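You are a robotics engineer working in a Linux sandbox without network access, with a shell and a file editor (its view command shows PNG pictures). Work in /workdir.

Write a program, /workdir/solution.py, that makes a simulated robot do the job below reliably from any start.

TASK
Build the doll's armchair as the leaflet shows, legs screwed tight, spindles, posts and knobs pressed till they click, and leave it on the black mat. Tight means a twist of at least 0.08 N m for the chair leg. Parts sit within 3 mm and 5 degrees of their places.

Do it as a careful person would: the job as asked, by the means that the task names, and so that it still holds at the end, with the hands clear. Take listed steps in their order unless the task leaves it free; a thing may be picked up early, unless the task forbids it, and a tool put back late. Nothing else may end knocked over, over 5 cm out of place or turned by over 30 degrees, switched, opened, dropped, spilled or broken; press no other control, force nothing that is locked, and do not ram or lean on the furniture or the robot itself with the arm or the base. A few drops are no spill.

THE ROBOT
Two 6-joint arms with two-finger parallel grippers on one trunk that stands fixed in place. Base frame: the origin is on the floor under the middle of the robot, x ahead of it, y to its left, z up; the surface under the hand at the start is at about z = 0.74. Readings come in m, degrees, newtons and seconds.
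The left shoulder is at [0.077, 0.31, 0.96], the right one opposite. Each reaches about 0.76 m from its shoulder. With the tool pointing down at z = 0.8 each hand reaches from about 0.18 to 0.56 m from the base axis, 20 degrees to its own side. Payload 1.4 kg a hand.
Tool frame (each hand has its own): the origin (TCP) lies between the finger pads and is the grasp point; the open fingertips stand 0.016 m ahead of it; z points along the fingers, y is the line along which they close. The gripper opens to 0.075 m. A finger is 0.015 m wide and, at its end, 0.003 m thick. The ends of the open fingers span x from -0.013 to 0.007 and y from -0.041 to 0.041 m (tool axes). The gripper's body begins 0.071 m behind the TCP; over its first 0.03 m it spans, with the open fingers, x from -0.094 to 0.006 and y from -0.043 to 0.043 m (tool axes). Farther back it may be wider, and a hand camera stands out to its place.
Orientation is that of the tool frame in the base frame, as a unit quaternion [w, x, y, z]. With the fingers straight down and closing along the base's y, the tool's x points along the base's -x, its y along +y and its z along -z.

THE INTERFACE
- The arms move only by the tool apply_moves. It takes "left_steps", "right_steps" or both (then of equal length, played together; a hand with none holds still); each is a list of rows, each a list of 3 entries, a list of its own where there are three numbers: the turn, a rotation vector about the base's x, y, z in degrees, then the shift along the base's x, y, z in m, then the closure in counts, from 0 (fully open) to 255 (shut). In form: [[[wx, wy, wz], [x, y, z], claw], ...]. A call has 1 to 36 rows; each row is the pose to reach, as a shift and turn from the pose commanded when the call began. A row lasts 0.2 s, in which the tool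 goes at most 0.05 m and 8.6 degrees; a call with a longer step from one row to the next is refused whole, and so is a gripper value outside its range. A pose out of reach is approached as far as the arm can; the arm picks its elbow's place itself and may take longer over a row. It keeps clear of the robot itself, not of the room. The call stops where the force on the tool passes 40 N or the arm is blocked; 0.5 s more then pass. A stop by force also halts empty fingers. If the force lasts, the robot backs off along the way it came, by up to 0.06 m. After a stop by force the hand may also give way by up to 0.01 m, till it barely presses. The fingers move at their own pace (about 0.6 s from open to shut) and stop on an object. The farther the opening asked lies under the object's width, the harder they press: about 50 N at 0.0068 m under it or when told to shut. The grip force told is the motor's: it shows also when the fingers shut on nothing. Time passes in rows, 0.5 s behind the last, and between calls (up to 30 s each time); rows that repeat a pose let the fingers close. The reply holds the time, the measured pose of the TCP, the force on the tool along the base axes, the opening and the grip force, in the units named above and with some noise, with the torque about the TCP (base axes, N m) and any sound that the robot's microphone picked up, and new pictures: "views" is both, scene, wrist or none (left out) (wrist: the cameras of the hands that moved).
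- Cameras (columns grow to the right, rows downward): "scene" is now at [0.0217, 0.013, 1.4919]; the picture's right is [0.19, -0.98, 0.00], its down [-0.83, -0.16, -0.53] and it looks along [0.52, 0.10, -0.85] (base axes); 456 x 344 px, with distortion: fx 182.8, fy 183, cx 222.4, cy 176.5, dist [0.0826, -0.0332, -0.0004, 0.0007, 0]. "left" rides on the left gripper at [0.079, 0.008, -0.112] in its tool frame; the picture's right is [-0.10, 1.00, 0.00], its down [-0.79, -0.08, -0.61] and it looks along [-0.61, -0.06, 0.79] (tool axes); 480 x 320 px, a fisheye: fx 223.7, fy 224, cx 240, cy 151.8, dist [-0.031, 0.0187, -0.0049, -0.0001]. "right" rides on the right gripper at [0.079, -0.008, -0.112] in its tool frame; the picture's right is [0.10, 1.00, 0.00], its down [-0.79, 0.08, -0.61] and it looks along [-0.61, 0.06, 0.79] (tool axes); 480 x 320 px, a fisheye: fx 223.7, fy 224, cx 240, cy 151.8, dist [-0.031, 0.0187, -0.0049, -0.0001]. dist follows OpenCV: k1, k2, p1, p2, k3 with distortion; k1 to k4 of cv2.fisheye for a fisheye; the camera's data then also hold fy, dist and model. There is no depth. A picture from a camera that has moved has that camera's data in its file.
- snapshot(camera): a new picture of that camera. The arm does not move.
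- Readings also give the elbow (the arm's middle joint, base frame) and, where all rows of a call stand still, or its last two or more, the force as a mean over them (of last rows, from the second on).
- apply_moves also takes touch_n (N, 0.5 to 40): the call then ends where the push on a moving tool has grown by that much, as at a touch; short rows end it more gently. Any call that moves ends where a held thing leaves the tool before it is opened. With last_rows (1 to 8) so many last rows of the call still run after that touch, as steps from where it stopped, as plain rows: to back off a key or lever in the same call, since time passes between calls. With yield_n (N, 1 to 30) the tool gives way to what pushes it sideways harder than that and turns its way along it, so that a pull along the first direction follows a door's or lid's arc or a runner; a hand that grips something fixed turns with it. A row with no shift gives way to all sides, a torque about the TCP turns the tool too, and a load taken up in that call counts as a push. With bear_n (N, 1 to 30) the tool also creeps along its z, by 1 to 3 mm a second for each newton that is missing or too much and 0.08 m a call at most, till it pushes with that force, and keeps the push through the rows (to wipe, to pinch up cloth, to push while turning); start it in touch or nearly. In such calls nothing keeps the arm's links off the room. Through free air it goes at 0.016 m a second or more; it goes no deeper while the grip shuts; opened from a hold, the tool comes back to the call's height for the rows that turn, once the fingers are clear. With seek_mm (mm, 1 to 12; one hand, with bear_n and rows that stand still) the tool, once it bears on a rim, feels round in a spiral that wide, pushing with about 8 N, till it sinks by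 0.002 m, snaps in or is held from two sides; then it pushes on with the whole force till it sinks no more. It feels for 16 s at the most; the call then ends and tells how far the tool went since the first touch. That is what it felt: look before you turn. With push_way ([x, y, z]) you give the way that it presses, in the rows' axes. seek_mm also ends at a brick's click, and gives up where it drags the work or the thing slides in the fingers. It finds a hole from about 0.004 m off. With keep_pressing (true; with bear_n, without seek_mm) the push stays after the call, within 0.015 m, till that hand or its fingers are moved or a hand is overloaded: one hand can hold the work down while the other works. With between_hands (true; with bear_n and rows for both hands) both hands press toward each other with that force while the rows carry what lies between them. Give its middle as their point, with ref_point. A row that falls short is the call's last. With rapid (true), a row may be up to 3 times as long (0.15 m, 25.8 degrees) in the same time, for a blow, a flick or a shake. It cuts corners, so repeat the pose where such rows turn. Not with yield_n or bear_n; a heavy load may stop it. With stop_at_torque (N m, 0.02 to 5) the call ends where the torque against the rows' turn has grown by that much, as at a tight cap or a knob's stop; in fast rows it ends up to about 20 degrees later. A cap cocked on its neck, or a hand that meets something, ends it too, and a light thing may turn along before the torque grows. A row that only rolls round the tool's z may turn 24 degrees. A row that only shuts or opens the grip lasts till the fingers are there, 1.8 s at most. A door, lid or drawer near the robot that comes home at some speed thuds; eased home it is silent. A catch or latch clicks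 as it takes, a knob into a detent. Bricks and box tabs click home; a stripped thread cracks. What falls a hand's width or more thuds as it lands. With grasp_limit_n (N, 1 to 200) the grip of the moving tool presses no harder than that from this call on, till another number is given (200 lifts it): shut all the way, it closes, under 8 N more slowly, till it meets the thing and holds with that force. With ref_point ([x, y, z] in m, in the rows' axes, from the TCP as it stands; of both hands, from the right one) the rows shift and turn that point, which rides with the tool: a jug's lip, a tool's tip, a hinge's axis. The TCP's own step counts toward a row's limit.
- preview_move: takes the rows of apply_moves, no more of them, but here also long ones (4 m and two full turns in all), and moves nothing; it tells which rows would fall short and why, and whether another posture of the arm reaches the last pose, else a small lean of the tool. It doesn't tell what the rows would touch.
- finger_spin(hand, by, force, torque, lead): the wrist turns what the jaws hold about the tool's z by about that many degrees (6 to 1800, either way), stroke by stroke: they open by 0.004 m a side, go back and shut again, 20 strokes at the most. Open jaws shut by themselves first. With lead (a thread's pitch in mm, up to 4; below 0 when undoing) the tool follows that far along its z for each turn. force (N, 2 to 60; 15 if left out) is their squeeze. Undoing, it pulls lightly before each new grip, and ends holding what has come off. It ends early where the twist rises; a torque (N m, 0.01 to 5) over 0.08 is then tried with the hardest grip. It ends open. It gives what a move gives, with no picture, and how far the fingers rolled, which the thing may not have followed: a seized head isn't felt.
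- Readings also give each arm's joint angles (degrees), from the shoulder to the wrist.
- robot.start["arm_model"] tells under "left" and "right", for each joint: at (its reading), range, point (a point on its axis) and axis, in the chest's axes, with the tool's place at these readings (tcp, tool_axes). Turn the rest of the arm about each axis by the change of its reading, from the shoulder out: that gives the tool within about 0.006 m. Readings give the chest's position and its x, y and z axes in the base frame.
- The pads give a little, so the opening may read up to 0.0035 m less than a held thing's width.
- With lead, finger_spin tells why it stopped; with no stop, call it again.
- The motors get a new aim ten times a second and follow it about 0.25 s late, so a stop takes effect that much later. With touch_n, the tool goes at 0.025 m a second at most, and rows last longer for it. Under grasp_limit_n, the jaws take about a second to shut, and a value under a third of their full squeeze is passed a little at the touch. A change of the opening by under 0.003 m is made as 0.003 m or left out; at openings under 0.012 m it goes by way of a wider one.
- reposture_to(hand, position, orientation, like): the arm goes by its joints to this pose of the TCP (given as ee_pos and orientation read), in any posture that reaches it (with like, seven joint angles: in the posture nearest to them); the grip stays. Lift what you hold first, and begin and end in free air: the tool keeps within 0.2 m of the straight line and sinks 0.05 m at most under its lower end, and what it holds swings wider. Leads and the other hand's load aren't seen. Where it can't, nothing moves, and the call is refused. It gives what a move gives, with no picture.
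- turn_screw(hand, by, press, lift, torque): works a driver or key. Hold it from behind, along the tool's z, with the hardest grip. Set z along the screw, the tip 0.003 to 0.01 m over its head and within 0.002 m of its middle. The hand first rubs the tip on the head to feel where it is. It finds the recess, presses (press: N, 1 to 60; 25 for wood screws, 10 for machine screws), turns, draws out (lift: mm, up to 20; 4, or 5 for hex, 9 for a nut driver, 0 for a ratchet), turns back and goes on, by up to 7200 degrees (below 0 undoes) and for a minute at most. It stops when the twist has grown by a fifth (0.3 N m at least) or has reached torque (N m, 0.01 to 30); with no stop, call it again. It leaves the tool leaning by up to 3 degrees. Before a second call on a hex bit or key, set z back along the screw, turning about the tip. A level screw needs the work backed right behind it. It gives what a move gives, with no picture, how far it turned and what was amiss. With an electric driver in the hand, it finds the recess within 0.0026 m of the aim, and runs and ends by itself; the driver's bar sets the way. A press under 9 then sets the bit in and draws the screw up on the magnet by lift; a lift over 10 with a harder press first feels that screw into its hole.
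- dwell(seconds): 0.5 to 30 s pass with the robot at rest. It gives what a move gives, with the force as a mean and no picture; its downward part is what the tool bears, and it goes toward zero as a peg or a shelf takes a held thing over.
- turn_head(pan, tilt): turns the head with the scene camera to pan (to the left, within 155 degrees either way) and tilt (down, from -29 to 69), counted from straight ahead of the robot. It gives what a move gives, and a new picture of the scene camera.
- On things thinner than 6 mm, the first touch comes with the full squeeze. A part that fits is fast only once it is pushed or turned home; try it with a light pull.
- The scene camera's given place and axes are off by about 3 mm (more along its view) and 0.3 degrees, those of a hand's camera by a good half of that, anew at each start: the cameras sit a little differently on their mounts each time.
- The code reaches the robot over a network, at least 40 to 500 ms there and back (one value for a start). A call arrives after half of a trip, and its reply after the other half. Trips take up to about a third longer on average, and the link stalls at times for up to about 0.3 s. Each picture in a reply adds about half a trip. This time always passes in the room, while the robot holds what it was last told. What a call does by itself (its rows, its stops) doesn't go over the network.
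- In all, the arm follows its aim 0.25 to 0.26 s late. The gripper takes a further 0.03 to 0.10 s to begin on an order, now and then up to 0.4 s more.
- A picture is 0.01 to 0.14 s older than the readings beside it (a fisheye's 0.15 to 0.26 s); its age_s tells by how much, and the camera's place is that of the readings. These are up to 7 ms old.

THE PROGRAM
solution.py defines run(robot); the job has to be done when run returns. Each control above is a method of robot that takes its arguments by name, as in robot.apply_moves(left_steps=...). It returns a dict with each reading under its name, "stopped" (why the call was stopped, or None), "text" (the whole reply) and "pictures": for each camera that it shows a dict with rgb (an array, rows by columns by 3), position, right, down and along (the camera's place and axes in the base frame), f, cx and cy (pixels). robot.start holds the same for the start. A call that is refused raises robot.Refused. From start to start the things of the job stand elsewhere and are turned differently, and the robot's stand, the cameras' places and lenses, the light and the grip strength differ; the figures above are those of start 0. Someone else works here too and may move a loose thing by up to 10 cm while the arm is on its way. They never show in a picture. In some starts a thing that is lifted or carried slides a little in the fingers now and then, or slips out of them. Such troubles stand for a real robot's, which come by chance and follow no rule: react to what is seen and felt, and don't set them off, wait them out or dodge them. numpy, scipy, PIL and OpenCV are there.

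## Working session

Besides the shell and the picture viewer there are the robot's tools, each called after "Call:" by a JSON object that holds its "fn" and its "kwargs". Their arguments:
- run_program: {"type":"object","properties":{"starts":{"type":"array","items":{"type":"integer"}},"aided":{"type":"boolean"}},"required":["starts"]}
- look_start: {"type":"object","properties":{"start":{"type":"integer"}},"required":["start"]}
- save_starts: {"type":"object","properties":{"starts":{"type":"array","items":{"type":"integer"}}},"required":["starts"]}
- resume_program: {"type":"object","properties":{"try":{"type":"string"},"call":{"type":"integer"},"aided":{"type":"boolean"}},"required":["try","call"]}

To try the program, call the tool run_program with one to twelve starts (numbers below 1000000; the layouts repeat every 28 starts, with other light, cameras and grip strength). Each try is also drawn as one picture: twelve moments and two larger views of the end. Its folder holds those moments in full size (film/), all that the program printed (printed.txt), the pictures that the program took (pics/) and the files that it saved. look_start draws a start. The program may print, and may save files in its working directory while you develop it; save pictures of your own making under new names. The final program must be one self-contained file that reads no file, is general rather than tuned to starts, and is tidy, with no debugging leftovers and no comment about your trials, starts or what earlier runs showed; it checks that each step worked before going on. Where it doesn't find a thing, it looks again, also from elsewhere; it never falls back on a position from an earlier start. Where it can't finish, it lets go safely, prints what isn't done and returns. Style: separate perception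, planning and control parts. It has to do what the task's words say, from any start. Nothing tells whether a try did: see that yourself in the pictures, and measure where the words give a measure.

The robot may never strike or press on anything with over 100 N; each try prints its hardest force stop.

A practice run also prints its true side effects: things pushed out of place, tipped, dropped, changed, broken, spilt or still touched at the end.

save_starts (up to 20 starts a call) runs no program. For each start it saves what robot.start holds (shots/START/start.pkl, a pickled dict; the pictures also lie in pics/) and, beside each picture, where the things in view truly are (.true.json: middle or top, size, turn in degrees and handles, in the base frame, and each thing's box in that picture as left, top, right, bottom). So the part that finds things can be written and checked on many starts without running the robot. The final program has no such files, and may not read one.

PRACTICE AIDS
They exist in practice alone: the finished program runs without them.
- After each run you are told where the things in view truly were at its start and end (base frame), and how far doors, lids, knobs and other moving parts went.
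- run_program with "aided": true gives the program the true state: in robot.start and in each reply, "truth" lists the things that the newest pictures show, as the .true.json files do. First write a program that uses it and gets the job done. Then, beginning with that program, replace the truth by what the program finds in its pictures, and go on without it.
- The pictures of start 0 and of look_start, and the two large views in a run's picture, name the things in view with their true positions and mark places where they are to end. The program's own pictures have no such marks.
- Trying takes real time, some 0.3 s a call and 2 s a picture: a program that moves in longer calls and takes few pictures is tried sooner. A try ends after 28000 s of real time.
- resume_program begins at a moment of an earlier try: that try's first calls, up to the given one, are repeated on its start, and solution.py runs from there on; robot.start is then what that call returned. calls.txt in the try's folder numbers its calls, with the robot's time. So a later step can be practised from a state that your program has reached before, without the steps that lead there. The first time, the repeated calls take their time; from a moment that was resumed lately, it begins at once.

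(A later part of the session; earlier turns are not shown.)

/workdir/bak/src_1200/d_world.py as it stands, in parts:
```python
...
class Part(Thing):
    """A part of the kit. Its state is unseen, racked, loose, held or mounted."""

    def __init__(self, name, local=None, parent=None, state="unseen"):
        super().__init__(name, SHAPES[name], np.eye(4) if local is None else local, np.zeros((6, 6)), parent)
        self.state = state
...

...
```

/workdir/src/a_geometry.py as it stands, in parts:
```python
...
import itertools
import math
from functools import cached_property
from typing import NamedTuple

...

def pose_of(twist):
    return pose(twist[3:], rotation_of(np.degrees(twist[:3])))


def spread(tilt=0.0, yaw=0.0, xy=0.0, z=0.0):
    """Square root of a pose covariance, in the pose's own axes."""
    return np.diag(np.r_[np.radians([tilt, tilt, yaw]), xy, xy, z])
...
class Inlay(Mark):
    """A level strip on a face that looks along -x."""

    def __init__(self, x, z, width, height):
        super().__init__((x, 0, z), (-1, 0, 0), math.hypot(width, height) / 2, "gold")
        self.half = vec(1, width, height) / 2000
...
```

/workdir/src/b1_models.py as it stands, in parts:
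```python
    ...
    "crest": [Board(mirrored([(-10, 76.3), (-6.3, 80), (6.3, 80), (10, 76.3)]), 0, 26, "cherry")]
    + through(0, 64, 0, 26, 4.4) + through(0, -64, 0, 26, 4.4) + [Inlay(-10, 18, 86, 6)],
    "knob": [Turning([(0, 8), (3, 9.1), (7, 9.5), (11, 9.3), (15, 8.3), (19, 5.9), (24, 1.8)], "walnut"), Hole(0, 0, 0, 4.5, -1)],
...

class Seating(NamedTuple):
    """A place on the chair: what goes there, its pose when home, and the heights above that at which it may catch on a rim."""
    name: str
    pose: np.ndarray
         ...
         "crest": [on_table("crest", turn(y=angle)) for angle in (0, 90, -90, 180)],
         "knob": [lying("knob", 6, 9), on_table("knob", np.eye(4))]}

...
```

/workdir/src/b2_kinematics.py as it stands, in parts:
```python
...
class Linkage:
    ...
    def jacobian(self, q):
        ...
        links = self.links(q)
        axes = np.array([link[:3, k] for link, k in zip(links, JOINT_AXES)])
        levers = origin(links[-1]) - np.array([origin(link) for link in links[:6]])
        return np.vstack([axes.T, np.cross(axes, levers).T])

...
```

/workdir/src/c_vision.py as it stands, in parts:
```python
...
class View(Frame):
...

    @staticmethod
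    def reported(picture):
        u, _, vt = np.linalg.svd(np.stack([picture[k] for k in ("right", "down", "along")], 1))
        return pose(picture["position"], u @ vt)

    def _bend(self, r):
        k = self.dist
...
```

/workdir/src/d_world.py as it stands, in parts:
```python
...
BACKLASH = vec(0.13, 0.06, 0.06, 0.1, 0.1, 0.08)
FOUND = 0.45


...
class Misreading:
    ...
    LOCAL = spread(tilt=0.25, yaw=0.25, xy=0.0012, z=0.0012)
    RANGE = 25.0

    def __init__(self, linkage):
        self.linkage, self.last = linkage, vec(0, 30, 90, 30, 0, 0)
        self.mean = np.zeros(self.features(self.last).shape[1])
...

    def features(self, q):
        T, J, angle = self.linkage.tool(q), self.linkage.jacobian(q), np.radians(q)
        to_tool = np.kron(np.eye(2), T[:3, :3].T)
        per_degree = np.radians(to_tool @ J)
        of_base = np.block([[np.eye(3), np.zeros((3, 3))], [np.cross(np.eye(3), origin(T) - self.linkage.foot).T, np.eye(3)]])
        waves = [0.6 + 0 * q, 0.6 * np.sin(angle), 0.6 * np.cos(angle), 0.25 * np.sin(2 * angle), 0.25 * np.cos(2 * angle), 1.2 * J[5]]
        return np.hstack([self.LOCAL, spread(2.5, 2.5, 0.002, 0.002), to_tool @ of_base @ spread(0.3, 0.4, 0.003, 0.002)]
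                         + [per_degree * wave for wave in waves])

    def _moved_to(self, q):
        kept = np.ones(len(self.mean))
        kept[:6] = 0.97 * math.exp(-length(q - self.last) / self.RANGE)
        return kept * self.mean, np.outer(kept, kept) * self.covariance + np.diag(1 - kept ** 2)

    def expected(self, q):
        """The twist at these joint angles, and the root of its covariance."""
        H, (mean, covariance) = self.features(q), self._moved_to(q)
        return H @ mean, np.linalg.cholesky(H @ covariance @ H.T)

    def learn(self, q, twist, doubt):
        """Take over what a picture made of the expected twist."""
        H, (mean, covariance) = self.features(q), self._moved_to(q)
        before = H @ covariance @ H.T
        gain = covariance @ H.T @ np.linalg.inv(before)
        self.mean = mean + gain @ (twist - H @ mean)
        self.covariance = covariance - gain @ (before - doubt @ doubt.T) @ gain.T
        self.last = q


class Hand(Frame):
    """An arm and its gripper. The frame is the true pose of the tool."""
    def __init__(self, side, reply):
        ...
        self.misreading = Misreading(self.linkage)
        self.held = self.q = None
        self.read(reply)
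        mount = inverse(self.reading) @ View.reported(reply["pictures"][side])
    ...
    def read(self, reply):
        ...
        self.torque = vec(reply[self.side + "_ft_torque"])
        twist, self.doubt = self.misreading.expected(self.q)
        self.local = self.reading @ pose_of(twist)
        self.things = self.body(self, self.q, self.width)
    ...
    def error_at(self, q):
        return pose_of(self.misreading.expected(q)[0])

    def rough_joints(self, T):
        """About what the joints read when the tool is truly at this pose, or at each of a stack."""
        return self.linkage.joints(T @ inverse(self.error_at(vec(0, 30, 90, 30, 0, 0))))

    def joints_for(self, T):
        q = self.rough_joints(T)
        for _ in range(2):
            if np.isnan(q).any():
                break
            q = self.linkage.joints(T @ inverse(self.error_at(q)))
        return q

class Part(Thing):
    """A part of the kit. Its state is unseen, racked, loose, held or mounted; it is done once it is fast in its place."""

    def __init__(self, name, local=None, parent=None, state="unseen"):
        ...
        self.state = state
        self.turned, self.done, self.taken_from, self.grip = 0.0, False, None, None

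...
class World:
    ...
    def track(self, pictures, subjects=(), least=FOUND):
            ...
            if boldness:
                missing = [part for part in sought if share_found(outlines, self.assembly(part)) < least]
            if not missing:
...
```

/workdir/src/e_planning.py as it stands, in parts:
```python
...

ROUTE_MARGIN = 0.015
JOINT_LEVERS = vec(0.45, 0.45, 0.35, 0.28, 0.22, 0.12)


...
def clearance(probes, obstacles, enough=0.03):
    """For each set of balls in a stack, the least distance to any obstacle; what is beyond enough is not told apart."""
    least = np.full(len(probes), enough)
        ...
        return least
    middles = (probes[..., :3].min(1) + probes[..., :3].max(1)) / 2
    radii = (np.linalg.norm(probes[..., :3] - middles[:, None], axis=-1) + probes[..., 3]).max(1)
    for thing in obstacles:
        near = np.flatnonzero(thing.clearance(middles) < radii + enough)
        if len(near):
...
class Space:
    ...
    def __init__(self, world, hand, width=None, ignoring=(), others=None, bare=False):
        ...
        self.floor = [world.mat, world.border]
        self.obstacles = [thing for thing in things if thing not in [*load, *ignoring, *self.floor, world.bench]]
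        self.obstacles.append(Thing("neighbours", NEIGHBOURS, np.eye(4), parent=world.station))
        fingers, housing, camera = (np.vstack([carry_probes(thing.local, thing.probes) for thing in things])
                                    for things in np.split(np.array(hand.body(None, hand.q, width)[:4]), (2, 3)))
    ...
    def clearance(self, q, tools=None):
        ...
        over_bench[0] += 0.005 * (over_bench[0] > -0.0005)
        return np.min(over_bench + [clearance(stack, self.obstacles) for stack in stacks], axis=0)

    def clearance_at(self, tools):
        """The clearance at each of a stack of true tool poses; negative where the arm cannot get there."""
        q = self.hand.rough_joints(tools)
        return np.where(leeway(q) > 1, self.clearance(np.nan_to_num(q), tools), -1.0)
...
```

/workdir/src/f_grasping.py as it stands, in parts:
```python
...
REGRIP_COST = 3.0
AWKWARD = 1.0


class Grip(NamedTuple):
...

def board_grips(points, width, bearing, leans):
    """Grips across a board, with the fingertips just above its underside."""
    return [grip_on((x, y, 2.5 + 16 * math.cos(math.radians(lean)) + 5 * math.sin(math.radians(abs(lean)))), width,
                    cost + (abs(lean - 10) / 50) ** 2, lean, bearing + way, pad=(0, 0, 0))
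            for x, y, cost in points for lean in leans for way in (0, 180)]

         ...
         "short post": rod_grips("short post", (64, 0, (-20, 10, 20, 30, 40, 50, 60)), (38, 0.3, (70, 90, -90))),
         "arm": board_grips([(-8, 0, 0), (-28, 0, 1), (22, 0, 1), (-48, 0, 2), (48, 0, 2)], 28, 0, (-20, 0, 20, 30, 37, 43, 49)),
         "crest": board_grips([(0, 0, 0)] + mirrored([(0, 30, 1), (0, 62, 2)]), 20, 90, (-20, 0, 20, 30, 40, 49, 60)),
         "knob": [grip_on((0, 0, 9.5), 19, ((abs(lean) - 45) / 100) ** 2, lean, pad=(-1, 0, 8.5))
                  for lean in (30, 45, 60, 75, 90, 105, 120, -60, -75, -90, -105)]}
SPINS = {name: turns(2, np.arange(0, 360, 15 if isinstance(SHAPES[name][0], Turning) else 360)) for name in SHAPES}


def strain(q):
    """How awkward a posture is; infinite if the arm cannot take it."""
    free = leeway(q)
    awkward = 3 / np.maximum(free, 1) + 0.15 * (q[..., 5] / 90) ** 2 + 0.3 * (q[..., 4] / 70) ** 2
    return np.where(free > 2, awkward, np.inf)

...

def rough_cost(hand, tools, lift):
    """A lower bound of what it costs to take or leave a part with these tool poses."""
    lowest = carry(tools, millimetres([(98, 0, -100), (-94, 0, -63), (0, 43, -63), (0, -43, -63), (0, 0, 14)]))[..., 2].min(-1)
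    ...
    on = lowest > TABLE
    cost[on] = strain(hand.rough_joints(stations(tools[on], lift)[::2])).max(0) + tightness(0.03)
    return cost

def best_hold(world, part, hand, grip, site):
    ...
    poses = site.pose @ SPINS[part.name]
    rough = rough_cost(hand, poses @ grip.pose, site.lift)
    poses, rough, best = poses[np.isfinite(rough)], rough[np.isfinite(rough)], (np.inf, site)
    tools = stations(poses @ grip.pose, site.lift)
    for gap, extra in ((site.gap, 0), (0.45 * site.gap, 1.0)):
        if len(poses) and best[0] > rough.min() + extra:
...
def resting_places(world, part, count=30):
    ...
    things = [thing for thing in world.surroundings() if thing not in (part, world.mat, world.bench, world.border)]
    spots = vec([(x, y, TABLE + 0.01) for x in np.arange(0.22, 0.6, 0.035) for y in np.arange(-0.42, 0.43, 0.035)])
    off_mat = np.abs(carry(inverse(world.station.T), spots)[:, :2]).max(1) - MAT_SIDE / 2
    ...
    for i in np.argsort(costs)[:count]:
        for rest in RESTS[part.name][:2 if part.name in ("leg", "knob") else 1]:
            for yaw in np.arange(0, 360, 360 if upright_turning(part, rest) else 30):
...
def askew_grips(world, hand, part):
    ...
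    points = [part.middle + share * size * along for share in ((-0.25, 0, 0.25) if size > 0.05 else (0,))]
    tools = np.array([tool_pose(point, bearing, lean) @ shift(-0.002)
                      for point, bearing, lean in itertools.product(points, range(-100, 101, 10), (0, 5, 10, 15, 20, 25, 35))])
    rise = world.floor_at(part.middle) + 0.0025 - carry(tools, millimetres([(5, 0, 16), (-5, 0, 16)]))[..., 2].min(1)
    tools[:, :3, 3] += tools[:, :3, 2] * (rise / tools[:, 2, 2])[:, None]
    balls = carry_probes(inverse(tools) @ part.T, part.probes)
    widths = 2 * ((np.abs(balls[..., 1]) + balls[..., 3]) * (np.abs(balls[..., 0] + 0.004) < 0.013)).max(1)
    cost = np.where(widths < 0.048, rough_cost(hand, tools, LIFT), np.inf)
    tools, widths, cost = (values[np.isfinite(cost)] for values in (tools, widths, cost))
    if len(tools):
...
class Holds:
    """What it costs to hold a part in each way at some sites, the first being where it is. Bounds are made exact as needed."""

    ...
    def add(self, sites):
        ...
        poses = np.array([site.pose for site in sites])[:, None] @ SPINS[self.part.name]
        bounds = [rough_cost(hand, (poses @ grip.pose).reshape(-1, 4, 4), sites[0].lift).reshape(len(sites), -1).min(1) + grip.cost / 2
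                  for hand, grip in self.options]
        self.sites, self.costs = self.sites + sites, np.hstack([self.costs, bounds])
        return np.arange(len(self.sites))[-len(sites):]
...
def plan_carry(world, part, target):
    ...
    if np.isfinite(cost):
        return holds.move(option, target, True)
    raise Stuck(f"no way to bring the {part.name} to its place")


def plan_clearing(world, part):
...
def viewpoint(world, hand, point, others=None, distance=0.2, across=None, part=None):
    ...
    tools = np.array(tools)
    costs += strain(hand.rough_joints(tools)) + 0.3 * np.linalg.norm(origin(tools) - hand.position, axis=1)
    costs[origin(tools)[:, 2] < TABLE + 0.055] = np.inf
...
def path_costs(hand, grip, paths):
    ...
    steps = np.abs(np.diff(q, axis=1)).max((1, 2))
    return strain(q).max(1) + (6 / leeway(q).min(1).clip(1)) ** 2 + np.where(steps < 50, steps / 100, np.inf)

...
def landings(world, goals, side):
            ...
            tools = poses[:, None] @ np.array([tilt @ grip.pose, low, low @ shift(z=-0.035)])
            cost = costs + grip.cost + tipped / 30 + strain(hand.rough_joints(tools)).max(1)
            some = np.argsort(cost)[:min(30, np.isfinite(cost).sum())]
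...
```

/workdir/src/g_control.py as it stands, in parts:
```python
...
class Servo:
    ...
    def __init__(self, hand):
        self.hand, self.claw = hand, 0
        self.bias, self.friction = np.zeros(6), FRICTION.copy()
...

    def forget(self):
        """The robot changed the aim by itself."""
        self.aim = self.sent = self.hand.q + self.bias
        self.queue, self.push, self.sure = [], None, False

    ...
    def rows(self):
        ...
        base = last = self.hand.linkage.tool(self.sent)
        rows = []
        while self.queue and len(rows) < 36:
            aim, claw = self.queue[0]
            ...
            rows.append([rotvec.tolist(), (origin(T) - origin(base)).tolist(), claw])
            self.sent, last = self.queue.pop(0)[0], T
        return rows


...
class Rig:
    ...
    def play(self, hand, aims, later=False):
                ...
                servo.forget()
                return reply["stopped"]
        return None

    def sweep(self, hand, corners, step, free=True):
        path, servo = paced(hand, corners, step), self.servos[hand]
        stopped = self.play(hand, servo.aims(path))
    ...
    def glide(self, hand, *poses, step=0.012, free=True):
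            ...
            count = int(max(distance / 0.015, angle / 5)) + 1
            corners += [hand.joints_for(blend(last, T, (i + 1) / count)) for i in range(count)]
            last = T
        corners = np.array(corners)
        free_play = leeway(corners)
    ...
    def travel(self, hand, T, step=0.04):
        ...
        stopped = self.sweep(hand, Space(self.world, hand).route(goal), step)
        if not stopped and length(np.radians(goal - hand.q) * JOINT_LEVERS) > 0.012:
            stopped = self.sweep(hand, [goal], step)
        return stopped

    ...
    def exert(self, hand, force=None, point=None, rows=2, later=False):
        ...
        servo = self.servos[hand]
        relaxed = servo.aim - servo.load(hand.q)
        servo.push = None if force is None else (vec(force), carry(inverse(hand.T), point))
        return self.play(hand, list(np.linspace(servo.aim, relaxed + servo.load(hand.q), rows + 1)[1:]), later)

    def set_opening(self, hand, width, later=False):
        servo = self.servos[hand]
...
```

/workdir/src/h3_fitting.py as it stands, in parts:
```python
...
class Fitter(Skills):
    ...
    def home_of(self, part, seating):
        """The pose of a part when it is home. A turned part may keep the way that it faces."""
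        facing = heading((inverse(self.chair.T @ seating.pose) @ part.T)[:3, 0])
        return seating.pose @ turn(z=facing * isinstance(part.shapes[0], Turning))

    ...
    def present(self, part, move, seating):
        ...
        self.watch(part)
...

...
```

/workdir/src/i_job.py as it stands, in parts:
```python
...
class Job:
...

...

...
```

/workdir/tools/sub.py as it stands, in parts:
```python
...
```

```bash
cd /workdir; cp -r src bak/src_before15; cat > /tmp/e1.py <<'E'
exec(open('tools/sub.py').read())
sub('src/a_geometry.py','import math\n','import math\nimport re\n',
'''def pose_of(twist):
    return pose(twist[3:], rotation_of(np.degrees(twist[:3])))''',
'''def pose_of(twist):
    """The pose for a twist, or for each of a stack."""
    out = np.tile(np.eye(4), twist.shape[:-1] + (1, 1))
    out[..., :3, :3] = Rotation.from_rotvec(twist[..., :3].reshape(-1, 3)).as_matrix().reshape(twist.shape[:-1] + (3, 3))
    out[..., :3, 3] = twist[..., 3:]
    return out''',
'"""A level strip on a face that looks along -x."""','"""A level strip on the front or the back face."""',
'super().__init__((x, 0, z), (-1, 0, 0), math','super().__init__((x, 0, z), (np.sign(x), 0, 0), math')
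sub('src/b1_models.py','[Inlay(-10, 18, 86, 6)]','[Inlay(x, 18, 86, 6) for x in (-10, 10)]',
'"knob": [lying("knob", 6, 9), on_table("knob", np.eye(4))]}','"knob": [lying("knob", 6, 9), on_table("knob", np.eye(4)), on_table("knob", turn(y=110))]}')
sub('src/b2_kinematics.py','''        axes = np.array([link[:3, k] for link, k in zip(links, JOINT_AXES)])
        levers = origin(links[-1]) - np.array([origin(link) for link in links[:6]])
        return np.vstack([axes.T, np.cross(axes, levers).T])''',
'''        axes = np.stack([link[..., :3, k] for link, k in zip(links, JOINT_AXES)], -1)
        levers = np.stack([origin(links[-1]) - origin(link) for link in links[:6]], -1)
        return np.concatenate([axes, np.cross(axes, levers, axis=-2)], -2)''')
between('src/d_world.py','    def features(self, q):','    def learn(self, q, twist','''    def features(self, q):
        """How the twist depends on the unknowns, at some joint angles or at each of a stack."""
        T, J, angle = self.linkage.tool(q), self.linkage.jacobian(q), np.radians(q)
        of_base, to_tool, of_tool = (np.tile(np.eye(6), q.shape[:-1] + (1, 1)) for _ in range(3))
        of_base[..., 3:, :3] = np.cross((origin(T) - self.linkage.foot)[..., None, :], np.eye(3))
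        to_tool[..., :3, :3] = to_tool[..., 3:, 3:] = T[..., :3, :3].swapaxes(-1, -2)
        per_degree = np.radians(to_tool @ J)
        waves = [0.6 + 0 * q, 0.6 * np.sin(angle), 0.6 * np.cos(angle), 0.25 * np.sin(2 * angle), 0.25 * np.cos(2 * angle),
                 1.2 * J[..., 5, :]]
        return np.concatenate([of_tool @ self.LOCAL, of_tool @ self.TOOL, to_tool @ of_base @ self.BASE]
                              + [per_degree * wave[..., None, :] for wave in waves], -1)

    def _kept(self, q):
        """How much of each unknown carries over from the last posture to these joint angles."""
        kept = np.ones(q.shape[:-1] + self.mean.shape)
        kept[..., :6] = 0.97 * np.exp(-np.linalg.norm(q - self.last, axis=-1, keepdims=True) / self.RANGE)
        return kept

    def _moved_to(self, q):
        kept = self._kept(q)
        return kept * self.mean, np.outer(kept, kept) * self.covariance + np.diag(1 - kept ** 2)

    def twist(self, q):
        return (self.features(q) @ (self._kept(q) * self.mean)[..., None])[..., 0]

    def doubt(self, q):
        H = self.features(q)
        return np.linalg.cholesky(H @ self._moved_to(q)[1] @ H.T)

''')
sub('src/d_world.py','''    RANGE = 25.0
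''','''    TOOL = spread(tilt=2.5, yaw=2.5, xy=0.002, z=0.002)
    BASE = spread(tilt=0.3, yaw=0.4, xy=0.003, z=0.002)
    RANGE = 25.0
''','self.linkage, self.last = linkage, vec(0, 30, 90, 30, 0, 0)','self.linkage, self.last = linkage, USUAL_POSTURE',
'FOUND = 0.45\n','USUAL_POSTURE = vec(0, 30, 90, 30, 0, 0)\nFOUND = 0.45\n',
'''        twist, self.doubt = self.misreading.expected(self.q)
        self.local = self.reading @ pose_of(twist)''','''        self.local, self.doubt = self.reading @ self.error_at(self.q), self.misreading.doubt(self.q)''',
'return pose_of(self.misreading.expected(q)[0])','return pose_of(self.misreading.twist(q))',
'self.error_at(vec(0, 30, 90, 30, 0, 0))','self.error_at(USUAL_POSTURE)',
'''        for _ in range(2):
            if np.isnan(q).any():
                break
            q = self.linkage.joints(T @ inverse(self.error_at(q)))
        return q''','''        for _ in range(2):
            q = self.linkage.joints(T @ inverse(self.error_at(np.where(np.isnan(q), STRETCHED, q))))
        return q''',
'USUAL_POSTURE = vec(0, 30, 90, 30, 0, 0)\n','USUAL_POSTURE = vec(0, 30, 90, 30, 0, 0)\nSTRETCHED = vec(0, 70, 20, 50, 0, 0)\n',
'        self.held = self.q = None\n','        self.held, self.q, self.shunned = None, None, []\n',
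'self.turned, self.done, self.taken_from, self.grip = 0.0, False, None, None','self.turned, self.pressed, self.done, self.elusive, self.taken_from, self.grip = 0.0, 0, False, False, None, None',
'"""A part of the kit. Its state is unseen, racked, loose, held or mounted; it is done once it is fast in its place."""',
'''"""A part of the kit. Its state is unseen, racked, loose, held or mounted.

    It is done once it is fast in its place. It is elusive if it has just been missed although it was there.
    """''',
'if share_found(outlines, self.assembly(part)) < least]','if share_found(outlines, self.assembly(part)) < least / (1 + part.elusive)]')
E
python3 /tmp/e1.py; cat tools/lib.py | head -20; cat > /tmp/t.py <<'E'
exec(open('/workdir/tools/libd.py').read())
import glob,time
n,job=loads(open(sorted(glob.glob('runs/014_start0/ck/*'))[-1],'rb').read()); w=job.world; h=w.hands[0]
print(tw if 0 else '', np.abs(h.reading@h.error_at(h.q)-h.local).max())
m=h.misreading; q=vec(10,20,100,20,10,30)
T,J,angle=m.linkage.tool(q),m.linkage.jacobian(q),np.radians(q)
to_tool = np.kron(np.eye(2), T[:3, :3].T); per_degree = np.radians(to_tool @ J)
of_base = np.block([[np.eye(3), np.zeros((3, 3))], [np.cross(np.eye(3), origin(T) - m.linkage.foot).T, np.eye(3)]])
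waves = [0.6 + 0 * q, 0.6 * np.sin(angle), 0.6 * np.cos(angle), 0.25 * np.sin(2 * angle), 0.25 * np.cos(2 * angle), 1.2 * J[5]]
H=np.hstack([m.LOCAL, spread(2.5, 2.5, 0.002, 0.002), to_tool @ of_base @ spread(0.3, 0.4, 0.003, 0.002)]+ [per_degree * wave for wave in waves])
print(np.abs(H-m.features(q)).max(), np.abs(H-m.features(np.array([q,q]))[1]).max())
qs=q+np.random.randn(120,6)*20; Ts=h.linkage.tool(qs)@h.error_at(qs)
for f in (h.rough_joints,h.joints_for):
    t=time.time(); r=f(Ts); print(time.time()-t,np.nanmax(np.abs(r-qs),0))
t=time.time(); h.joints_for(Ts[0]); print(time.time()-t)
E
OMP_NUM_THREADS=1 python3 /tmp/t.py
```

```text
import pickle,time,glob,sys,os,json
for f in sorted(glob.glob('/workdir/src/*.py')): exec(compile(open(f).read(),f,'exec'))
exec(open('/workdir/tools/draw.py').read())
np.set_printoptions(precision=4, suppress=True, linewidth=200)
def hand_pose(r,h): return pose(r[h+'_ee_pos'],Rotation.from_quat(np.roll(r[h+'_orientation'],-1)).as_matrix())
def rectify(v,o,ex,ey,xr,yr,res=0.00025,grid=0.01,label=''):
    xs=np.arange(xr[0],xr[1],res); ys=np.arange(yr[1],yr[0],-res)
    P=vec(o)+xs[None,:,None]*vec(ex)+ys[:,None,None]*vec(ey)
    im=cv2.remap(v.rgb,v.project(P).astype(np.float32),None,cv2.INTER_CUBIC)
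    im=np.ascontiguousarray((255*(np.clip(im[...,::-1],0,255)/255.)**0.7).astype(np.uint8)); ov=im.copy()
    for x in np.arange(math.ceil(xr[0]/grid),xr[1]/grid)*grid:
        u=int(round((x-xr[0])/res)); cv2.line(ov,(u,0),(u,len(ys)),(255,255,255)); cv2.putText(im,'%.0f'%(x*1e3),(u-8,10),0,0.33,(0,255,255))
    for y in np.arange(math.ceil(yr[0]/grid),yr[1]/grid)*grid:
        u=int(round((yr[1]-y)/res)); cv2.line(ov,(0,u),(len(xs),u),(255,255,255)); cv2.putText(im,'%.0f'%(y*1e3),(0,u+3),0,0.33,(0,255,255))
    cv2.putText(im,label,(30,25),0,0.45,(0,0,255))
    return cv2.addWeighted(im,0.8,ov,0.2,0)
def side(v,foot,zr,w=0.02,res=0.00025,label=''):
    d=vec(foot)-v.position; ex=unit(vec(d[1],-d[0],0)); return rectify(v,foot,ex,(0,0,1),(-w,w),zr,res,0.01,label)
from scipy.spatial import cKDTree
def calibrate(P,free,build,iters=6,sig=2.0,verbose=True):
 1.1102230246251565e-16
0.0 0.0
0.0004913806915283203 [5.9034 3.6978 5.7185 5.4644 7.4108 3.2322]
0.0019202232360839844 [0.0351 0.0106 0.0255 0.0222 0.0096 0.0242]
0.0008530616760253906
```

```bash
cd /workdir; cat > /tmp/e2.py <<'E'
exec(open('tools/sub.py').read())
sub('src/e_planning.py','q = self.hand.rough_joints(tools)','q = self.hand.joints_for(tools)',
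'''        self.obstacles = [thing for thing in things if thing not in [*load, *ignoring, *self.floor, world.bench]]
        self.obstacles.append(Thing("neighbours", NEIGHBOURS, np.eye(4), parent=world.station))
''','''        self.obstacles = [thing for thing in things if thing not in [*load, *ignoring, *self.floor, world.bench, world.pedestal]]
        self.obstacles += [Thing("neighbours", NEIGHBOURS, np.eye(4), parent=world.station), Thing("pedestal", PEDESTAL, shift(SELF_MARGIN))]
''',
'''        return np.min(over_bench + [clearance(stack, self.obstacles) for stack in stacks], axis=0)''',
'''        on_upper_arm = carry_probes(inverse(frames[1]) @ tools, self.groups[2])
        own = clearance(on_upper_arm, [Thing("link", LINKS[0][2], np.eye(4))], 0.03 + 2 * SELF_MARGIN) - 2 * SELF_MARGIN
        return np.min(over_bench + [own] + [clearance(stack, self.obstacles) for stack in stacks], axis=0)''',
'ROUTE_MARGIN = 0.015\n','ROUTE_MARGIN = 0.015\nSELF_MARGIN = 0.005\n')
sub('src/f_grasping.py',
'''def board_grips(points, width, bearing, leans):''','''def board_grips(points, width, bearings, leans):''',
'''cost + (abs(lean - 10) / 50) ** 2, lean, bearing + way, pad=(0, 0, 0))
            for x, y, cost in points for lean in leans for way in (0, 180)]''',
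'''cost + (abs(lean - 10) / 50) ** 2, lean, bearing, pad=(0, 0, 0))
            for x, y, cost in points for lean in leans for bearing in bearings]''',
'(48, 0, 2)], 28, 0, (','(48, 0, 2)], 28, (0, 180), (','(0, 62, 2)]), 20, 90, (','(0, 62, 2)]), 20, (90,), (',
'((abs(lean) - 45) / 100) ** 2, lean','((abs(lean) - 50) / 50) ** 2, lean',
'''SPINS = {name: turns(2, np.arange(0, 360, 15 if isinstance(SHAPES[name][0], Turning) else 360)) for name in SHAPES}''',
'''SPINS = {name: turns(2, np.arange(0, 360, SYMMETRY[name] or 15)) for name in SHAPES}''',
'''def strain(q):
    """How awkward a posture is; infinite if the arm cannot take it."""
    free = leeway(q)
    awkward = 3 / np.maximum(free, 1) + 0.15 * (q[..., 5] / 90) ** 2 + 0.3 * (q[..., 4] / 70) ** 2
    return''','''def strain(hand, q):
    """How awkward a posture is; infinite if the arm cannot take it. Postures in which there has just been trouble count as awkward."""
    free = leeway(q)
    awkward = 3 / np.maximum(free, 1) + 0.15 * (q[..., 5] / 90) ** 2 + 0.3 * (q[..., 4] / 70) ** 2
    for shunned in hand.shunned:
        awkward += np.exp(-((q - shunned) ** 2).sum(-1) / 15 ** 2)
    return''',
'''def rough_cost(hand, tools, lift):
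    """A lower bound of what it costs to take or leave a part with these tool poses."""''','''def rough_cost(hand, tools, lift):
    """About what it costs to take or leave a part with these tool poses if nothing is in the way."""''',
'''    cost[on] = strain(hand.rough_joints(stations(tools[on], lift)[::2])).max(0) + tightness(0.03)
    return cost''','''    cost[on] = posture_cost(hand, hand.rough_joints(stations(tools[on], lift)[::2])) + tightness(0.03)
    return cost''',
'''def rough_cost(hand''','''def posture_cost(hand, q):
    """What the postures at the stations of a site cost. At the site itself, the joints need room for corrections."""
    return strain(hand, q).max(0) + (5 / leeway(q[0]).clip(1)) ** 2


def rough_cost(hand''',
'''    rough = rough_cost(hand, poses @ grip.pose, site.lift)
    poses, rough, best = poses[np.isfinite(rough)], rough[np.isfinite(rough)], (np.inf, site)
    tools = stations(poses @ grip.pose, site.lift)
''','''    poses, best = poses[np.isfinite(rough_cost(hand, poses @ grip.pose, site.lift))], (np.inf, site)
    tools = stations(poses @ grip.pose, site.lift)
    rough = posture_cost(hand, hand.joints_for(tools)) + tightness(0.03) if len(poses) else []
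''',
'np.arange(0.22, 0.6, 0.035)','np.arange(0.255, 0.6, 0.035)',
'''        for rest in RESTS[part.name][:2 if part.name in ("leg", "knob") else 1]:''','''        for rest in RESTS[part.name][:3 if part.name in ("leg", "knob") else 1]:''',
'costs += strain(hand.rough_joints(tools)) +','costs += strain(hand, hand.rough_joints(tools)) +',
'return strain(q).max(1) + (6','return strain(hand, q).max(1) + (6','strain(hand.rough_joints(tools)).ma','strain(hand, hand.rough_joints(tools)).ma')
sub('src/b1_models.py','''

class Seating(''','''
# The least turn about its z that leaves a part as it was; zero for a turned part.
SYMMETRY = {name: 0 if isinstance(shapes[0], Turning) else 180 if name == "crest" else 360 for name, shapes in SHAPES.items()}


class Seating(''')
sub('src/g_control.py','''    def forget(self):
        """The robot changed the aim by itself."""
        self.aim = self.sent = self.hand.q + self.bias
''','''    def forget(self, reached=None):
        """The robot changed the aim by itself: to where the arm is, or to the last of so many rows that were in reach."""
        self.aim = self.sent = self.hand.q + self.bias if reached is None or self.push is None else self.trail[reached]
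''',
'''        rows = []
        while self.queue''','''        rows, self.trail = [], [self.sent]
        while self.queue''',
'''            self.sent, last = self.queue.pop(0)[0], T
''','''            self.sent, last = self.queue.pop(0)[0], T
            self.trail.append(self.sent)
''',
'self.hand, self.claw = hand, 0','self.hand, self.claw, self.trail = hand, 0, []',
'''                return reply["stopped"]
''','''                return reply["stopped"]
            if short := re.search(r"out of reach.*?row (\\d+).*", reply["text"]):
                servo.forget(int(short[1]) - 1)
                return short[0]
''',
'''        if not stopped and length(np.radians(goal - hand.q) * JOINT_LEVERS) > 0.012:
            stopped = self.sweep(hand, [goal], step)
        return stopped''','''        miss = length(np.radians(goal - hand.q) * JOINT_LEVERS)
        if stopped or miss < 0.012:
            return stopped
        if miss > 0.025:
            self.servos[hand].forget()
        return self.sweep(hand, [goal], step)''',
'''        relaxed = servo.aim - servo.load(hand.q)
''','''        relaxed = servo.aim - servo.load(hand.q)
        if force is None:
            relaxed = np.clip(relaxed, hand.q + servo.bias - servo.friction, hand.q + servo.bias + servo.friction)
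''',
'''corners += [hand.joints_for(blend(last, T, (i + 1) / count)) for i in range(count)]
            last = T
        corners = np.array(corners)''','''corners += [blend(last, T, (i + 1) / count) for i in range(count)]
            last = T
        corners = hand.joints_for(np.array(corners))''')
E
python3 /tmp/e2.py; sed -n 298,445p src/f_grasping.py
```

```text
    hand: Hand
    grip: Grip
    path: np.ndarray
    tipped: float = 0.0


def cheapest(options):
    return sorted((option for option in options if np.isfinite(option.cost)), key=lambda option: option.cost)


def hovering(world, rotations, middles):
    """Poses of the chair, turned like this and with its middle over these points, in which it just touches the mat."""
    balls = world.balls(world.chair)
    poses = rotations.copy()
    poses[..., :2, 3] = middles[..., :2] - (rotations[..., :3, :3] @ CHAIR_MIDDLE)[..., :2]
    poses[..., 2, 3] = MAT_TOP - (rotations[..., 2, :3] @ balls[:, :3].T - balls[:, 3]).min(-1)
    return poses


def turnover_paths(world, rotvec, ends, swivels, swivel_first):
    """Paths on which the chair turns about one of its own axes, swivels about the vertical and comes to end points."""
    share = np.linspace(0, 1, 13)
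    moved, tipped = np.clip([2.4 * share - 0.2, 2 * share - 1] if swivel_first else [1.2 * share - 0.1] * 2, 0, 1)
    start = carry(world.chair.T, CHAIR_MIDDLE)
    tips = np.array([pose(rotation=world.chair.T[:3, :3]) @ turn(*rotvec * part) for part in tipped])
    paths = hovering(world, turns(2, np.outer(swivels, moved)) @ tips, start + (ends - start)[:, None] * moved[:, None])
    paths[:, 0] = world.chair.T
    paths[:, 1:-1, 2, 3] += HOVER + 0.025 * (1 - tipped[1:-1]) * swivel_first
    return paths


def path_costs(hand, grip, paths):
    """How awkward it is to carry the chair along each of some paths."""
    q = hand.rough_joints(np.concatenate([paths[:, :1] @ grip.pose @ shift(z=-BACK_OFF), paths @ grip.pose], 1))
    steps = np.abs(np.diff(q, axis=1)).max((1, 2))
    return strain(hand, q).max(1) + (6 / leeway(q).min(1).clip(1)) ** 2 + np.where(steps < 50, steps / 100, np.inf)


def is_free(world, option, exits):
    """Whether the hand and the chair touch nothing on a path, nor the hand when it is backed off at some of its poses."""
    space = Space(world, option.hand, option.grip.width + 2 * FINGER_GAP, world.assembly(world.chair), others=[], bare=True)
    tools = option.path @ option.grip.pose
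    if space.clearance_at(np.concatenate([tools, tools[exits] @ shift(z=-BACK_OFF)])).min() < 0.006:
        return False
    room = clearance(carry_probes(option.path, world.balls(world.chair)), space.obstacles)
    return room[1:].min() > min(0.01, room[0] - 0.001)


def stances(world):
    """Upright poses of the chair with all its feet on the mat, and how hard the rest of the job is in each."""
    offsets = np.linspace(-0.044, 0.044, 9)
    middles = vec([world.station.position + (x, y, 0) for x in offsets for y in offsets])
    yaws = turns(2, np.arange(-75, 61, 15))
    poses = hovering(world, np.repeat(yaws, len(middles), 0), np.tile(middles, (len(yaws), 1)))
    feet = carry(inverse(world.station.T) @ poses, millimetres([(x, y, 0) for x, y in STUDS]))
    edge = MAT_SIDE / 2 - np.abs(feet[..., :2]).max((1, 2))
    poses, costs = poses[edge > 0.016][::2], 0.02 / edge[edge > 0.016][::2]
    for seating in sum(UPPER_SEATINGS[1:], []):
        places, hardness = (poses @ seating.pose)[:, None] @ SPINS[seating.name][::3], []
        for hand, grip in itertools.product(world.hands, GRIPS[seating.name]):
            if grip.cost < AWKWARD:
                cost = rough_cost(hand, (places @ grip.pose).reshape(-1, 4, 4), seating.mouths[0] + 0.02)
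                hardness.append(cost.reshape(len(poses), -1).min(1) + grip.cost + 2 * (hand is not world.hand_for(seating.name)))
        costs += np.min(hardness, axis=0).clip(0, 20) / 2
    return poses, costs


def lying_side(chair):
    """For the chair on its side: the bearing, in its own axes, of the seat's edge that is uppermost."""
    return 90 * round(heading(chair.T[2, :3]) / 90) % 360


def tipped_back(side, angle):
    """The upright chair, in its own axes, tipped so that one side rises and the feet of the other stay down."""
    return turn_about(turn(z=side)[:3, :3] @ millimetres(-70 if side % 180 else -63, 0, -118), turn(z=side - 90)[:3, 0] * angle)


def lowering(chair, tool, side, tipped):
    """The chair's pose on its four feet, and the tool's way there while the raised edge of the seat rests on one finger."""
    poses = chair @ inverse(tipped_back(side, tipped)) @ np.array([tipped_back(side, angle) for angle in np.linspace(tipped, 0, 4)])
    edge = carry(poses, turn(z=side)[:3, 0][None] * 0.08 + (0, 0, -0.018))[:, 0]
    return poses[-1], [shift(z=tipped / 5000) @ pose(point - edge[0]) @ tool for point in edge[1:]]


def landings(world, goals, side):
    """The free ways to set the chair on two feet by one edge of its seat, the best first. Their paths are the last pose alone."""
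    rim, (poses, costs), options = turn(z=side) @ shift(0.074 if side % 180 else 0.067, 0, -0.009), goals, []
    for hand in world.hands:
        space = Space(world, hand, FORK_OPENING, world.assembly(world.chair), others=[], bare=True)
        for slant, roll, tipped in itertools.product((-20, 0, 20), (90, -90), (12, 20, 24)):
            grip, tilt = Grip(rim @ turn(z=slant) @ turn(y=-90) @ turn(z=roll), 0.018, abs(slant) / 40), tipped_back(side, tipped)
            low = lowering(tilt, tilt @ grip.pose, side, tipped)[1][-1]
            tools = poses[:, None] @ np.array([tilt @ grip.pose, low, low @ shift(z=-0.035)])
            cost = costs + grip.cost + tipped / 30 + strain(hand, hand.rough_joints(tools)).max(1)
            some = np.argsort(cost)[:min(30, np.isfinite(cost).sum())]
            room = space.clearance_at(tools[some].reshape(-1, 4, 4)).reshape(-1, 3).min(1)
            options += [Turnover(cost[i] + extra, hand, grip, poses[i:i + 1] @ tilt, tipped) for i, extra in zip(some, 2 * tightness(room - 0.004))]
    return cheapest(options)


def plan_standing(world, ways):
    """How to stand up the chair that lies on its side, by one of some landings; None if there is no way."""
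    options = []
    for way in ways[:120]:
        end = way.path[-1]
        rotvec = swing(end[2, :3], world.chair.T[2, :3])
        swivels = wrap(heading(end[:3, 0]) - heading((world.chair.T @ turn(*rotvec))[:3, 0])) + vec(0, 360, -360)
        swivels = swivels[np.abs(swivels) < 215]
        paths = turnover_paths(world, rotvec, np.tile(carry(end, CHAIR_MIDDLE), (len(swivels), 1)), swivels, True)
        costs = way.cost + path_costs(way.hand, way.grip, paths) / 2 + np.abs(swivels) / 300
        options += [way._replace(cost=cost, path=path) for cost, path in zip(costs, paths)]
    return next((option for option in cheapest(options)[:40] if is_free(world, option, [0])), None)


def layings(world, side):
    """Ways to lay the upturned chair down with one side uppermost. It hangs from the leg that its weight tightens."""
    ends, swivels = map(vec, zip(*[(world.station.position + (x, y, 0), swivel) for x in (-0.035, 0, 0.035) for y in (-0.035, 0, 0.035)
                                   for swivel in range(-60, 61, 20)]))
    downward, axis = turn(z=side + 180)[:3, 0], turn(z=side + 90)[:3, 0]
    leg = min(LEG_SEATINGS, key=lambda seating: origin(seating.pose) @ (downward - axis))
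    paths = turnover_paths(world, axis * SIDE_ANGLE, ends, swivels, False)
    costs = np.abs(swivels) / 100 + 8 * np.linalg.norm(origin(paths[:, -1])[:, :2] - world.station.position[:2], axis=1)
    options = []
    for hand, lean, bearing in itertools.product(world.hands, (-60, -45, 45, 60), range(0, 360, 30)):
        grip = grip_on((0, 0, 54), 23, 0.3 * (lean < 0), lean, bearing)
        grip = grip._replace(pose=leg.pose @ grip.pose)
        options += [Turnover(cost, hand, grip, path) for cost, path in zip(costs + grip.cost + path_costs(hand, grip, paths), paths)]
    return (option for option in cheapest(options)[:400] if is_free(world, option, [0, -1]))


def plan_laying(world, goals):
    """How to lay the upturned chair on its side so that it can then be stood up best."""
    upturned, plans = world.chair.local, []
    for side, ways in sorted(((side, ways) for side in SIDES if (ways := landings(world, goals, side))), key=lambda item: item[1][0].cost):
        if plans and min(plan.cost for plan in plans) < ways[0].cost + 2:
            break
        tried = []
        for option in layings(world, side):
            if not any(np.allclose(option.path[-1], end) for end in tried):
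                tried.append(option.path[-1])
                world.chair.local = option.path[-1]
                onward = plan_standing(world, ways)
                world.chair.local = upturned
                plans += [option._replace(cost=option.cost + onward.cost)] if onward else []
                if len(tried) == 12 or onward and len(tried) >= 4:
                    break
    if not plans:
        raise Stuck("no way to turn the chair over")
```

```bash
cd /workdir; cat > /tmp/e3.py <<'E'
exec(open('tools/sub.py').read())
sub('src/h3_fitting.py',
'''        """The pose of a part when it is home. A turned part may keep the way that it faces."""
        facing = heading((inverse(self.chair.T @ seating.pose) @ part.T)[:3, 0])
        return seating.pose @ turn(z=facing * isinstance(part.shapes[0], Turning))''',
'''        """The pose of a part when it is home. It keeps the way that it faces as far as its symmetry allows."""
        facing, step = heading((inverse(self.chair.T @ seating.pose) @ part.T)[:3, 0]), SYMMETRY[part.name]
        return seating.pose @ turn(z=step * round(facing / step) if step else facing)''',
'''        part.doubt = widen(part.doubt, 3 * part.drift())
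        self.watch(part)
        self.glide(hand, self.tool_for(part, home, mouth + 0.02), self.tool_for(part, home, mouth + 0.005))''',
'''        part.doubt = widen(part.doubt, 3 * part.drift())
        self.watch(part)
        if leeway(hand.joints_for(np.array([self.tool_for(part, home, height) for height in (mouth, 0)]))).min() < 1:
            raise Stuck(f"the {part.name} cannot be fitted in this grip")
        self.rig.clicked, part.pressed = False, 0
        self.glide(hand, self.tool_for(part, home, mouth + 0.02), self.tool_for(part, home, mouth + 0.005))''',
'''        hand = part.parent
        for force in PUSHES if part.name in CLICKING else PUSHES[:2]:
            if self.rig.clicked if part.name in CLICKING else self.height_of(part, home) < 0.0007:
                break
            if length(hand.force) > HARDEST_PUSH or self.rig.exert(hand, force * DOWN, part.middle, rows=4):
                break
        part.done = self.rig.clicked and part.name in CLICKING
        self.check(hand, self.rig.exert(hand, rows=4))
''','''        hand, clicks, stopped = part.parent, part.name in CLICKING, None
        pushes = PUSHES if clicks else PUSHES[:2]
        self.make_way(hand, [self.rig.aim_for(hand, force * DOWN, part.middle) for force in pushes[1:8:3]])
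        for force in pushes:
            if stopped or length(hand.force) > HARDEST_PUSH or (self.rig.clicked if clicks else self.height_of(part, home) < 0.0007):
                break
            stopped = self.rig.exert(hand, force * DOWN, part.middle, rows=6 if force < 10 else 12)
        part.pressed += length(hand.force) > 0.8 * HARDEST_PUSH
        self.check(hand, self.rig.exert(hand, rows=6))
        part.done = clicks and self.rig.clicked
''',
'''        self.rig.clicked = False
        for mouth''','''        for mouth''',
'''        """Make sure by sight that a part which has not clicked is home."""''','''        """Make sure by sight that a part is home which has not clicked: it has no click, or it has twice taken the hardest push."""''',
'if part.name in CLICKING or distance > 0.002','if part.name in CLICKING and part.pressed < 2 or distance > 0.002')
sub('src/g_control.py','''    def set_opening(''','''    @staticmethod
    def aim_for(hand, force, point):
        """The pose at which a hand is aimed while it exerts a force at a point."""
        return hand.linkage.tool(hand.q + wind_up(hand.linkage, hand.q, force, carry(inverse(hand.T), point))) @ hand.error_at(hand.q)

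    def set_opening(''')
sub('src/i_job.py','''        trouble = None
        for _ in range(ATTEMPTS):''','''        trouble = None
        for hand in self.world.hands:
            hand.shunned = []
        for part in self.world.parts:
            part.elusive = False
        for _ in range(ATTEMPTS):''',
'''            self.rig.exert(hand)
            if hand.held is self.chair or''','''            hand.shunned.append(hand.q)
            self.rig.exert(hand)
            if hand.held is self.chair or''',
'''        if self.chair in lost:
            self.finder.spot_chair()''','''        places = {part: part.middle for part in lost}
        if self.chair in lost:
            self.finder.spot_chair()''',
'''        for part in dict.fromkeys(lost):
            self.finder.find_again(part)
''','''        for part, place in places.items():
            self.finder.find_again(part)
            part.elusive = length(part.middle - place) < 0.004
''',
'''            move = plan_carry(self.world, part, self.site(seating))
            if part.state != "held":
                self.fitter.pick_up(part, move)
            elif move.last:
                return move
            else:
                self.set_down(part, move.target.pose)
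''','''            move = plan_carry(self.world, part, self.site(seating))
            if part.state != "held":
                self.fitter.pick_up(part, move)
            elif move.last:
                return move
            else:
                self.set_down(part, move.target.pose)
''')
sub('src/f_grasping.py','''        return holds.move(option, target, True)
    raise''','''        return holds.move(option, target, True)
    if part.state == "held":
        return Move(part.parent, part.grip, Site(part.T, LIFT), Site(part.taken_from, LIFT), False)
    raise''')
E
python3 /tmp/e3.py; cat > tools/t55.py <<'E'
exec(open('/workdir/tools/libd.py').read())
import glob,time,cProfile,pstats
def fresh(f):
    n,job=loads(open(f,'rb').read()); w=job.world
    for h in w.hands: h.shunned=[]
    for p in w.parts: p.elusive=False; p.pressed=0
    return job,w
def show(m): return None if m is None else (m.hand.side,'square' if m.grip.square else 'askew','lean %.0f'%angle_between((m.source.pose@m.grip.pose)[:3,2],DOWN),'->',origin(m.target.pose).round(3),'lean %.0f'%angle_between((m.target.pose@m.grip.pose)[:3,2],DOWN),m.last)
if __name__=='__main__':
  for s in sys.argv[1:]:
    fs=sorted(glob.glob(f'runs/014_start{s}/ck/*'))
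    for f in fs:
        job,w=fresh(f)
        if not job.open_places(UPPER_SEATINGS[4]): break
    for p in w.parts:
        if p.name=='knob' and p.state=='loose':
            t=time.time()
            try: m=show(plan_carry(w,p,job.site(job.open_places(UPPER_SEATINGS[5])[0])))
            except Stuck as e: m=e
            print(s,p.middle.round(3),m,'%.1f s'%(time.time()-t))
E
export OMP_NUM_THREADS=1; python3 tools/t55.py 18 8 3 23; python3 -m cProfile -s tottime tools/t55.py 8 | head -24 | cut -c1-150
```

```text
18 [0.2   0.082 0.749] no way to bring the knob to its place 2.7 s
18 [0.202 0.406 0.749] ('left', 'askew', 'lean 0', '->', array([0.325, 0.257, 0.749]), 'lean 0', False) 39.6 s
8 [0.571 0.253 0.749] ('left', 'square', 'lean 15', '->', array([0.279, 0.245, 0.753]), 'lean 5', False) 23.5 s
8 [0.417 0.543 0.749] ('left', 'square', 'lean 0', '->', array([0.457, 0.038, 1.021]), 'lean 90', True) 0.5 s
3 [ 0.283 -0.212  0.749] ('right', 'square', 'lean 0', '->', array([0.255, 0.082, 0.749]), 'lean 0', False) 25.3 s
3 [0.295 0.205 0.749] ('left', 'square', 'lean 0', '->', array([ 0.51 , -0.008,  1.02 ]), 'lean 90', True) 0.8 s
23 [ 0.255 -0.173  0.749] ('right', 'square', 'lean 0', '->', array([0.509, 0.131, 1.021]), 'lean 90', True) 0.8 s
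23 [0.584 0.372 0.749] ('left', 'askew', 'lean 15', '->', array([0.325, 0.327, 0.749]), 'lean 15', False) 32.0 s
8 [0.571 0.253 0.749] ('left', 'square', 'lean 15', '->', array([0.279, 0.245, 0.753]), 'lean 5', False) 31.0 s
8 [0.417 0.543 0.749] ('left', 'square', 'lean 0', '->', array([0.457, 0.038, 1.021]), 'lean 90', True) 0.6 s
         15633027 function calls (15463886 primitive calls) in 32.220 seconds

   Ordered by: internal time

   ncalls  tottime  percall  cumtime  percall filename:lineno(function)
   358396   10.913    0.000   10.913    0.000 {method 'reduce' of 'numpy.ufunc' objects}
   123474    3.305    0.000    4.782    0.000 a_geometry.py:261(clearance)
    11675    2.462    0.000   25.326    0.002 e_planning.py:20(clearance)
   176690    2.087    0.000    2.179    0.000 a_geometry.py:69(carry)
    90952    1.409    0.000    5.507    0.000 a_geometry.py:165(clearance)
   172093    0.839    0.000    1.822    0.000 _linalg.py:557(inv)
   123502    0.623    0.000    0.623    0.000 {built-in method numpy._core._multiarray_umath.interp}
    88640    0.574    0.000    1.252    0.000 b2_kinematics.py:21(turns)
   165229    0.527    0.000   15.614    0.000 a_geometry.py:354(clearance)
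     5160    0.413    0.000    0.665    0.000 b2_kinematics.py:62(joints)
     6058    0.370    0.000    2.739    0.000 d_world.py:30(features)
    13912    0.329    0.000    1.452    0.000 b2_kinematics.py:47(links)
     9899    0.323    0.000    0.933    0.000 a_geometry.py:359(carry_probes)
    21036    0.313    0.000    1.653    0.000 _linalg.py:2623(norm)
   112872    0.312    0.000    0.598    0.000 _shape_base_impl.py:1211(tile)
   129938    0.267    0.000    0.267    0.000 _methods.py:98(_clip)
307068/166038    0.262    0.000    0.262    0.000 a_geometry.py:130(T)
```

```bash
cd /workdir; cat > /tmp/e4.py <<'E'
exec(open('tools/sub.py').read())
sub('src/e_planning.py','''    middles = (probes[..., :3].min(1) + probes[..., :3].max(1)) / 2
    radii = (np.linalg.norm(probes[..., :3] - middles[:, None], axis=-1) + probes[..., 3]).max(1)
''','''    middles = probes[:, np.r_[probes[0, :, :3].argmin(0), probes[0, :, :3].argmax(0)], :3].mean(1)
    radius = (np.linalg.norm(probes[0, :, :3] - middles[0], axis=-1) + probes[0, :, 3]).max()
''','< radii + enough','< radius + enough',
'"""For each set of balls in a stack, the least','"""For each placing of a set of balls in a stack, the least')
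sub('src/f_grasping.py','''        bounds = [rough_cost(hand, (poses @ grip.pose).reshape(-1, 4, 4), sites[0].lift).reshape(len(sites), -1).min(1) + grip.cost / 2
                  for hand, grip in self.options]
        self.sites, self.costs = self.sites + sites, np.hstack([self.costs, bounds])''',
'''        guesses = [rough_cost(hand, (poses @ grip.pose).reshape(-1, 4, 4), sites[0].lift).reshape(len(sites), -1).min(1)
                   + grip.cost / 2 + GOOD_ENOUGH for hand, grip in self.options]
        self.sites, self.costs = self.sites + sites, np.hstack([self.costs, guesses])''',
'the first being where it is. Bounds are made exact as needed.','the first being where it is. Guesses are made exact as needed.',
'AWKWARD = 1.0\n','AWKWARD = 1.0\nGOOD_ENOUGH = 0.25\n',
'''    tools = np.array([tool_pose(point, bearing, lean) @ shift(-0.002)
                      for point, bearing, lean in itertools.product(points, range(-100, 101, 10), (0, 5, 10, 15, 20, 25, 35))])
    rise = world.floor_at(part.middle) + 0.0025 - carry(tools, millimetres([(5, 0, 16), (-5, 0, 16)]))[..., 2].min(1)
''','''    attitudes = list(itertools.product(range(-150, 151, 10), (-30, -20, -10, 0, 5, 10, 15, 20, 25, 35), (0, 10, -10)))
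    tools = np.array([tool_pose(point, bearing, lean) @ turn(x=aslant) @ shift(-0.002) for point in points for bearing, lean, aslant in attitudes])
    tips = millimetres(mirrored([(5, 18, 16), (-5, 18, 16)]))
    rise = world.floor_at(part.middle) + 0.0025 - carry(tools, tips)[..., 2].min(1)
''',
'''    cost = np.where(widths < 0.048, rough_cost(hand, tools, LIFT), np.inf)
''','''    cost = np.where(widths < 0.048, rough_cost(hand, tools, LIFT) + 10 * np.abs(tools[:, 2, 1]), np.inf)
''')
E
python3 /tmp/e4.py; grep -n -A3 "def mirrored" src/a_geometry.py; export OMP_NUM_THREADS=1; python3 tools/t55.py 18 8 3 23
```

```text
201:def mirrored(points):
202-    """Points together with their images across the plane y = 0."""
203-    return [(p[0], side * p[1], *p[2:]) for p in points for side in (1, -1)]
204-
18 [0.2   0.082 0.749] ('left', 'askew', 'lean 31', '->', array([0.319, 0.255, 0.749]), 'lean 3', False) 10.9 s
18 [0.202 0.406 0.749] ('left', 'askew', 'lean 30', '->', array([0.315, 0.239, 0.749]), 'lean 1', False) 16.3 s
8 [0.571 0.253 0.749] ('left', 'square', 'lean 15', '->', array([0.279, 0.245, 0.753]), 'lean 5', False) 13.9 s
8 [0.417 0.543 0.749] ('left', 'square', 'lean 0', '->', array([0.457, 0.038, 1.021]), 'lean 90', True) 1.0 s
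3 [ 0.283 -0.212  0.749] ('right', 'square', 'lean 0', '->', array([0.255, 0.082, 0.749]), 'lean 0', False) 11.4 s
3 [0.295 0.205 0.749] ('left', 'square', 'lean 0', '->', array([ 0.51 , -0.008,  1.02 ]), 'lean 90', True) 1.3 s
23 [ 0.255 -0.173  0.749] ('right', 'square', 'lean 0', '->', array([0.509, 0.131, 1.021]), 'lean 90', True) 1.4 s
23 [0.584 0.372 0.749] ('left', 'askew', 'lean 15', '->', array([0.325, 0.327, 0.749]), 'lean 15', False) 14.4 s
```

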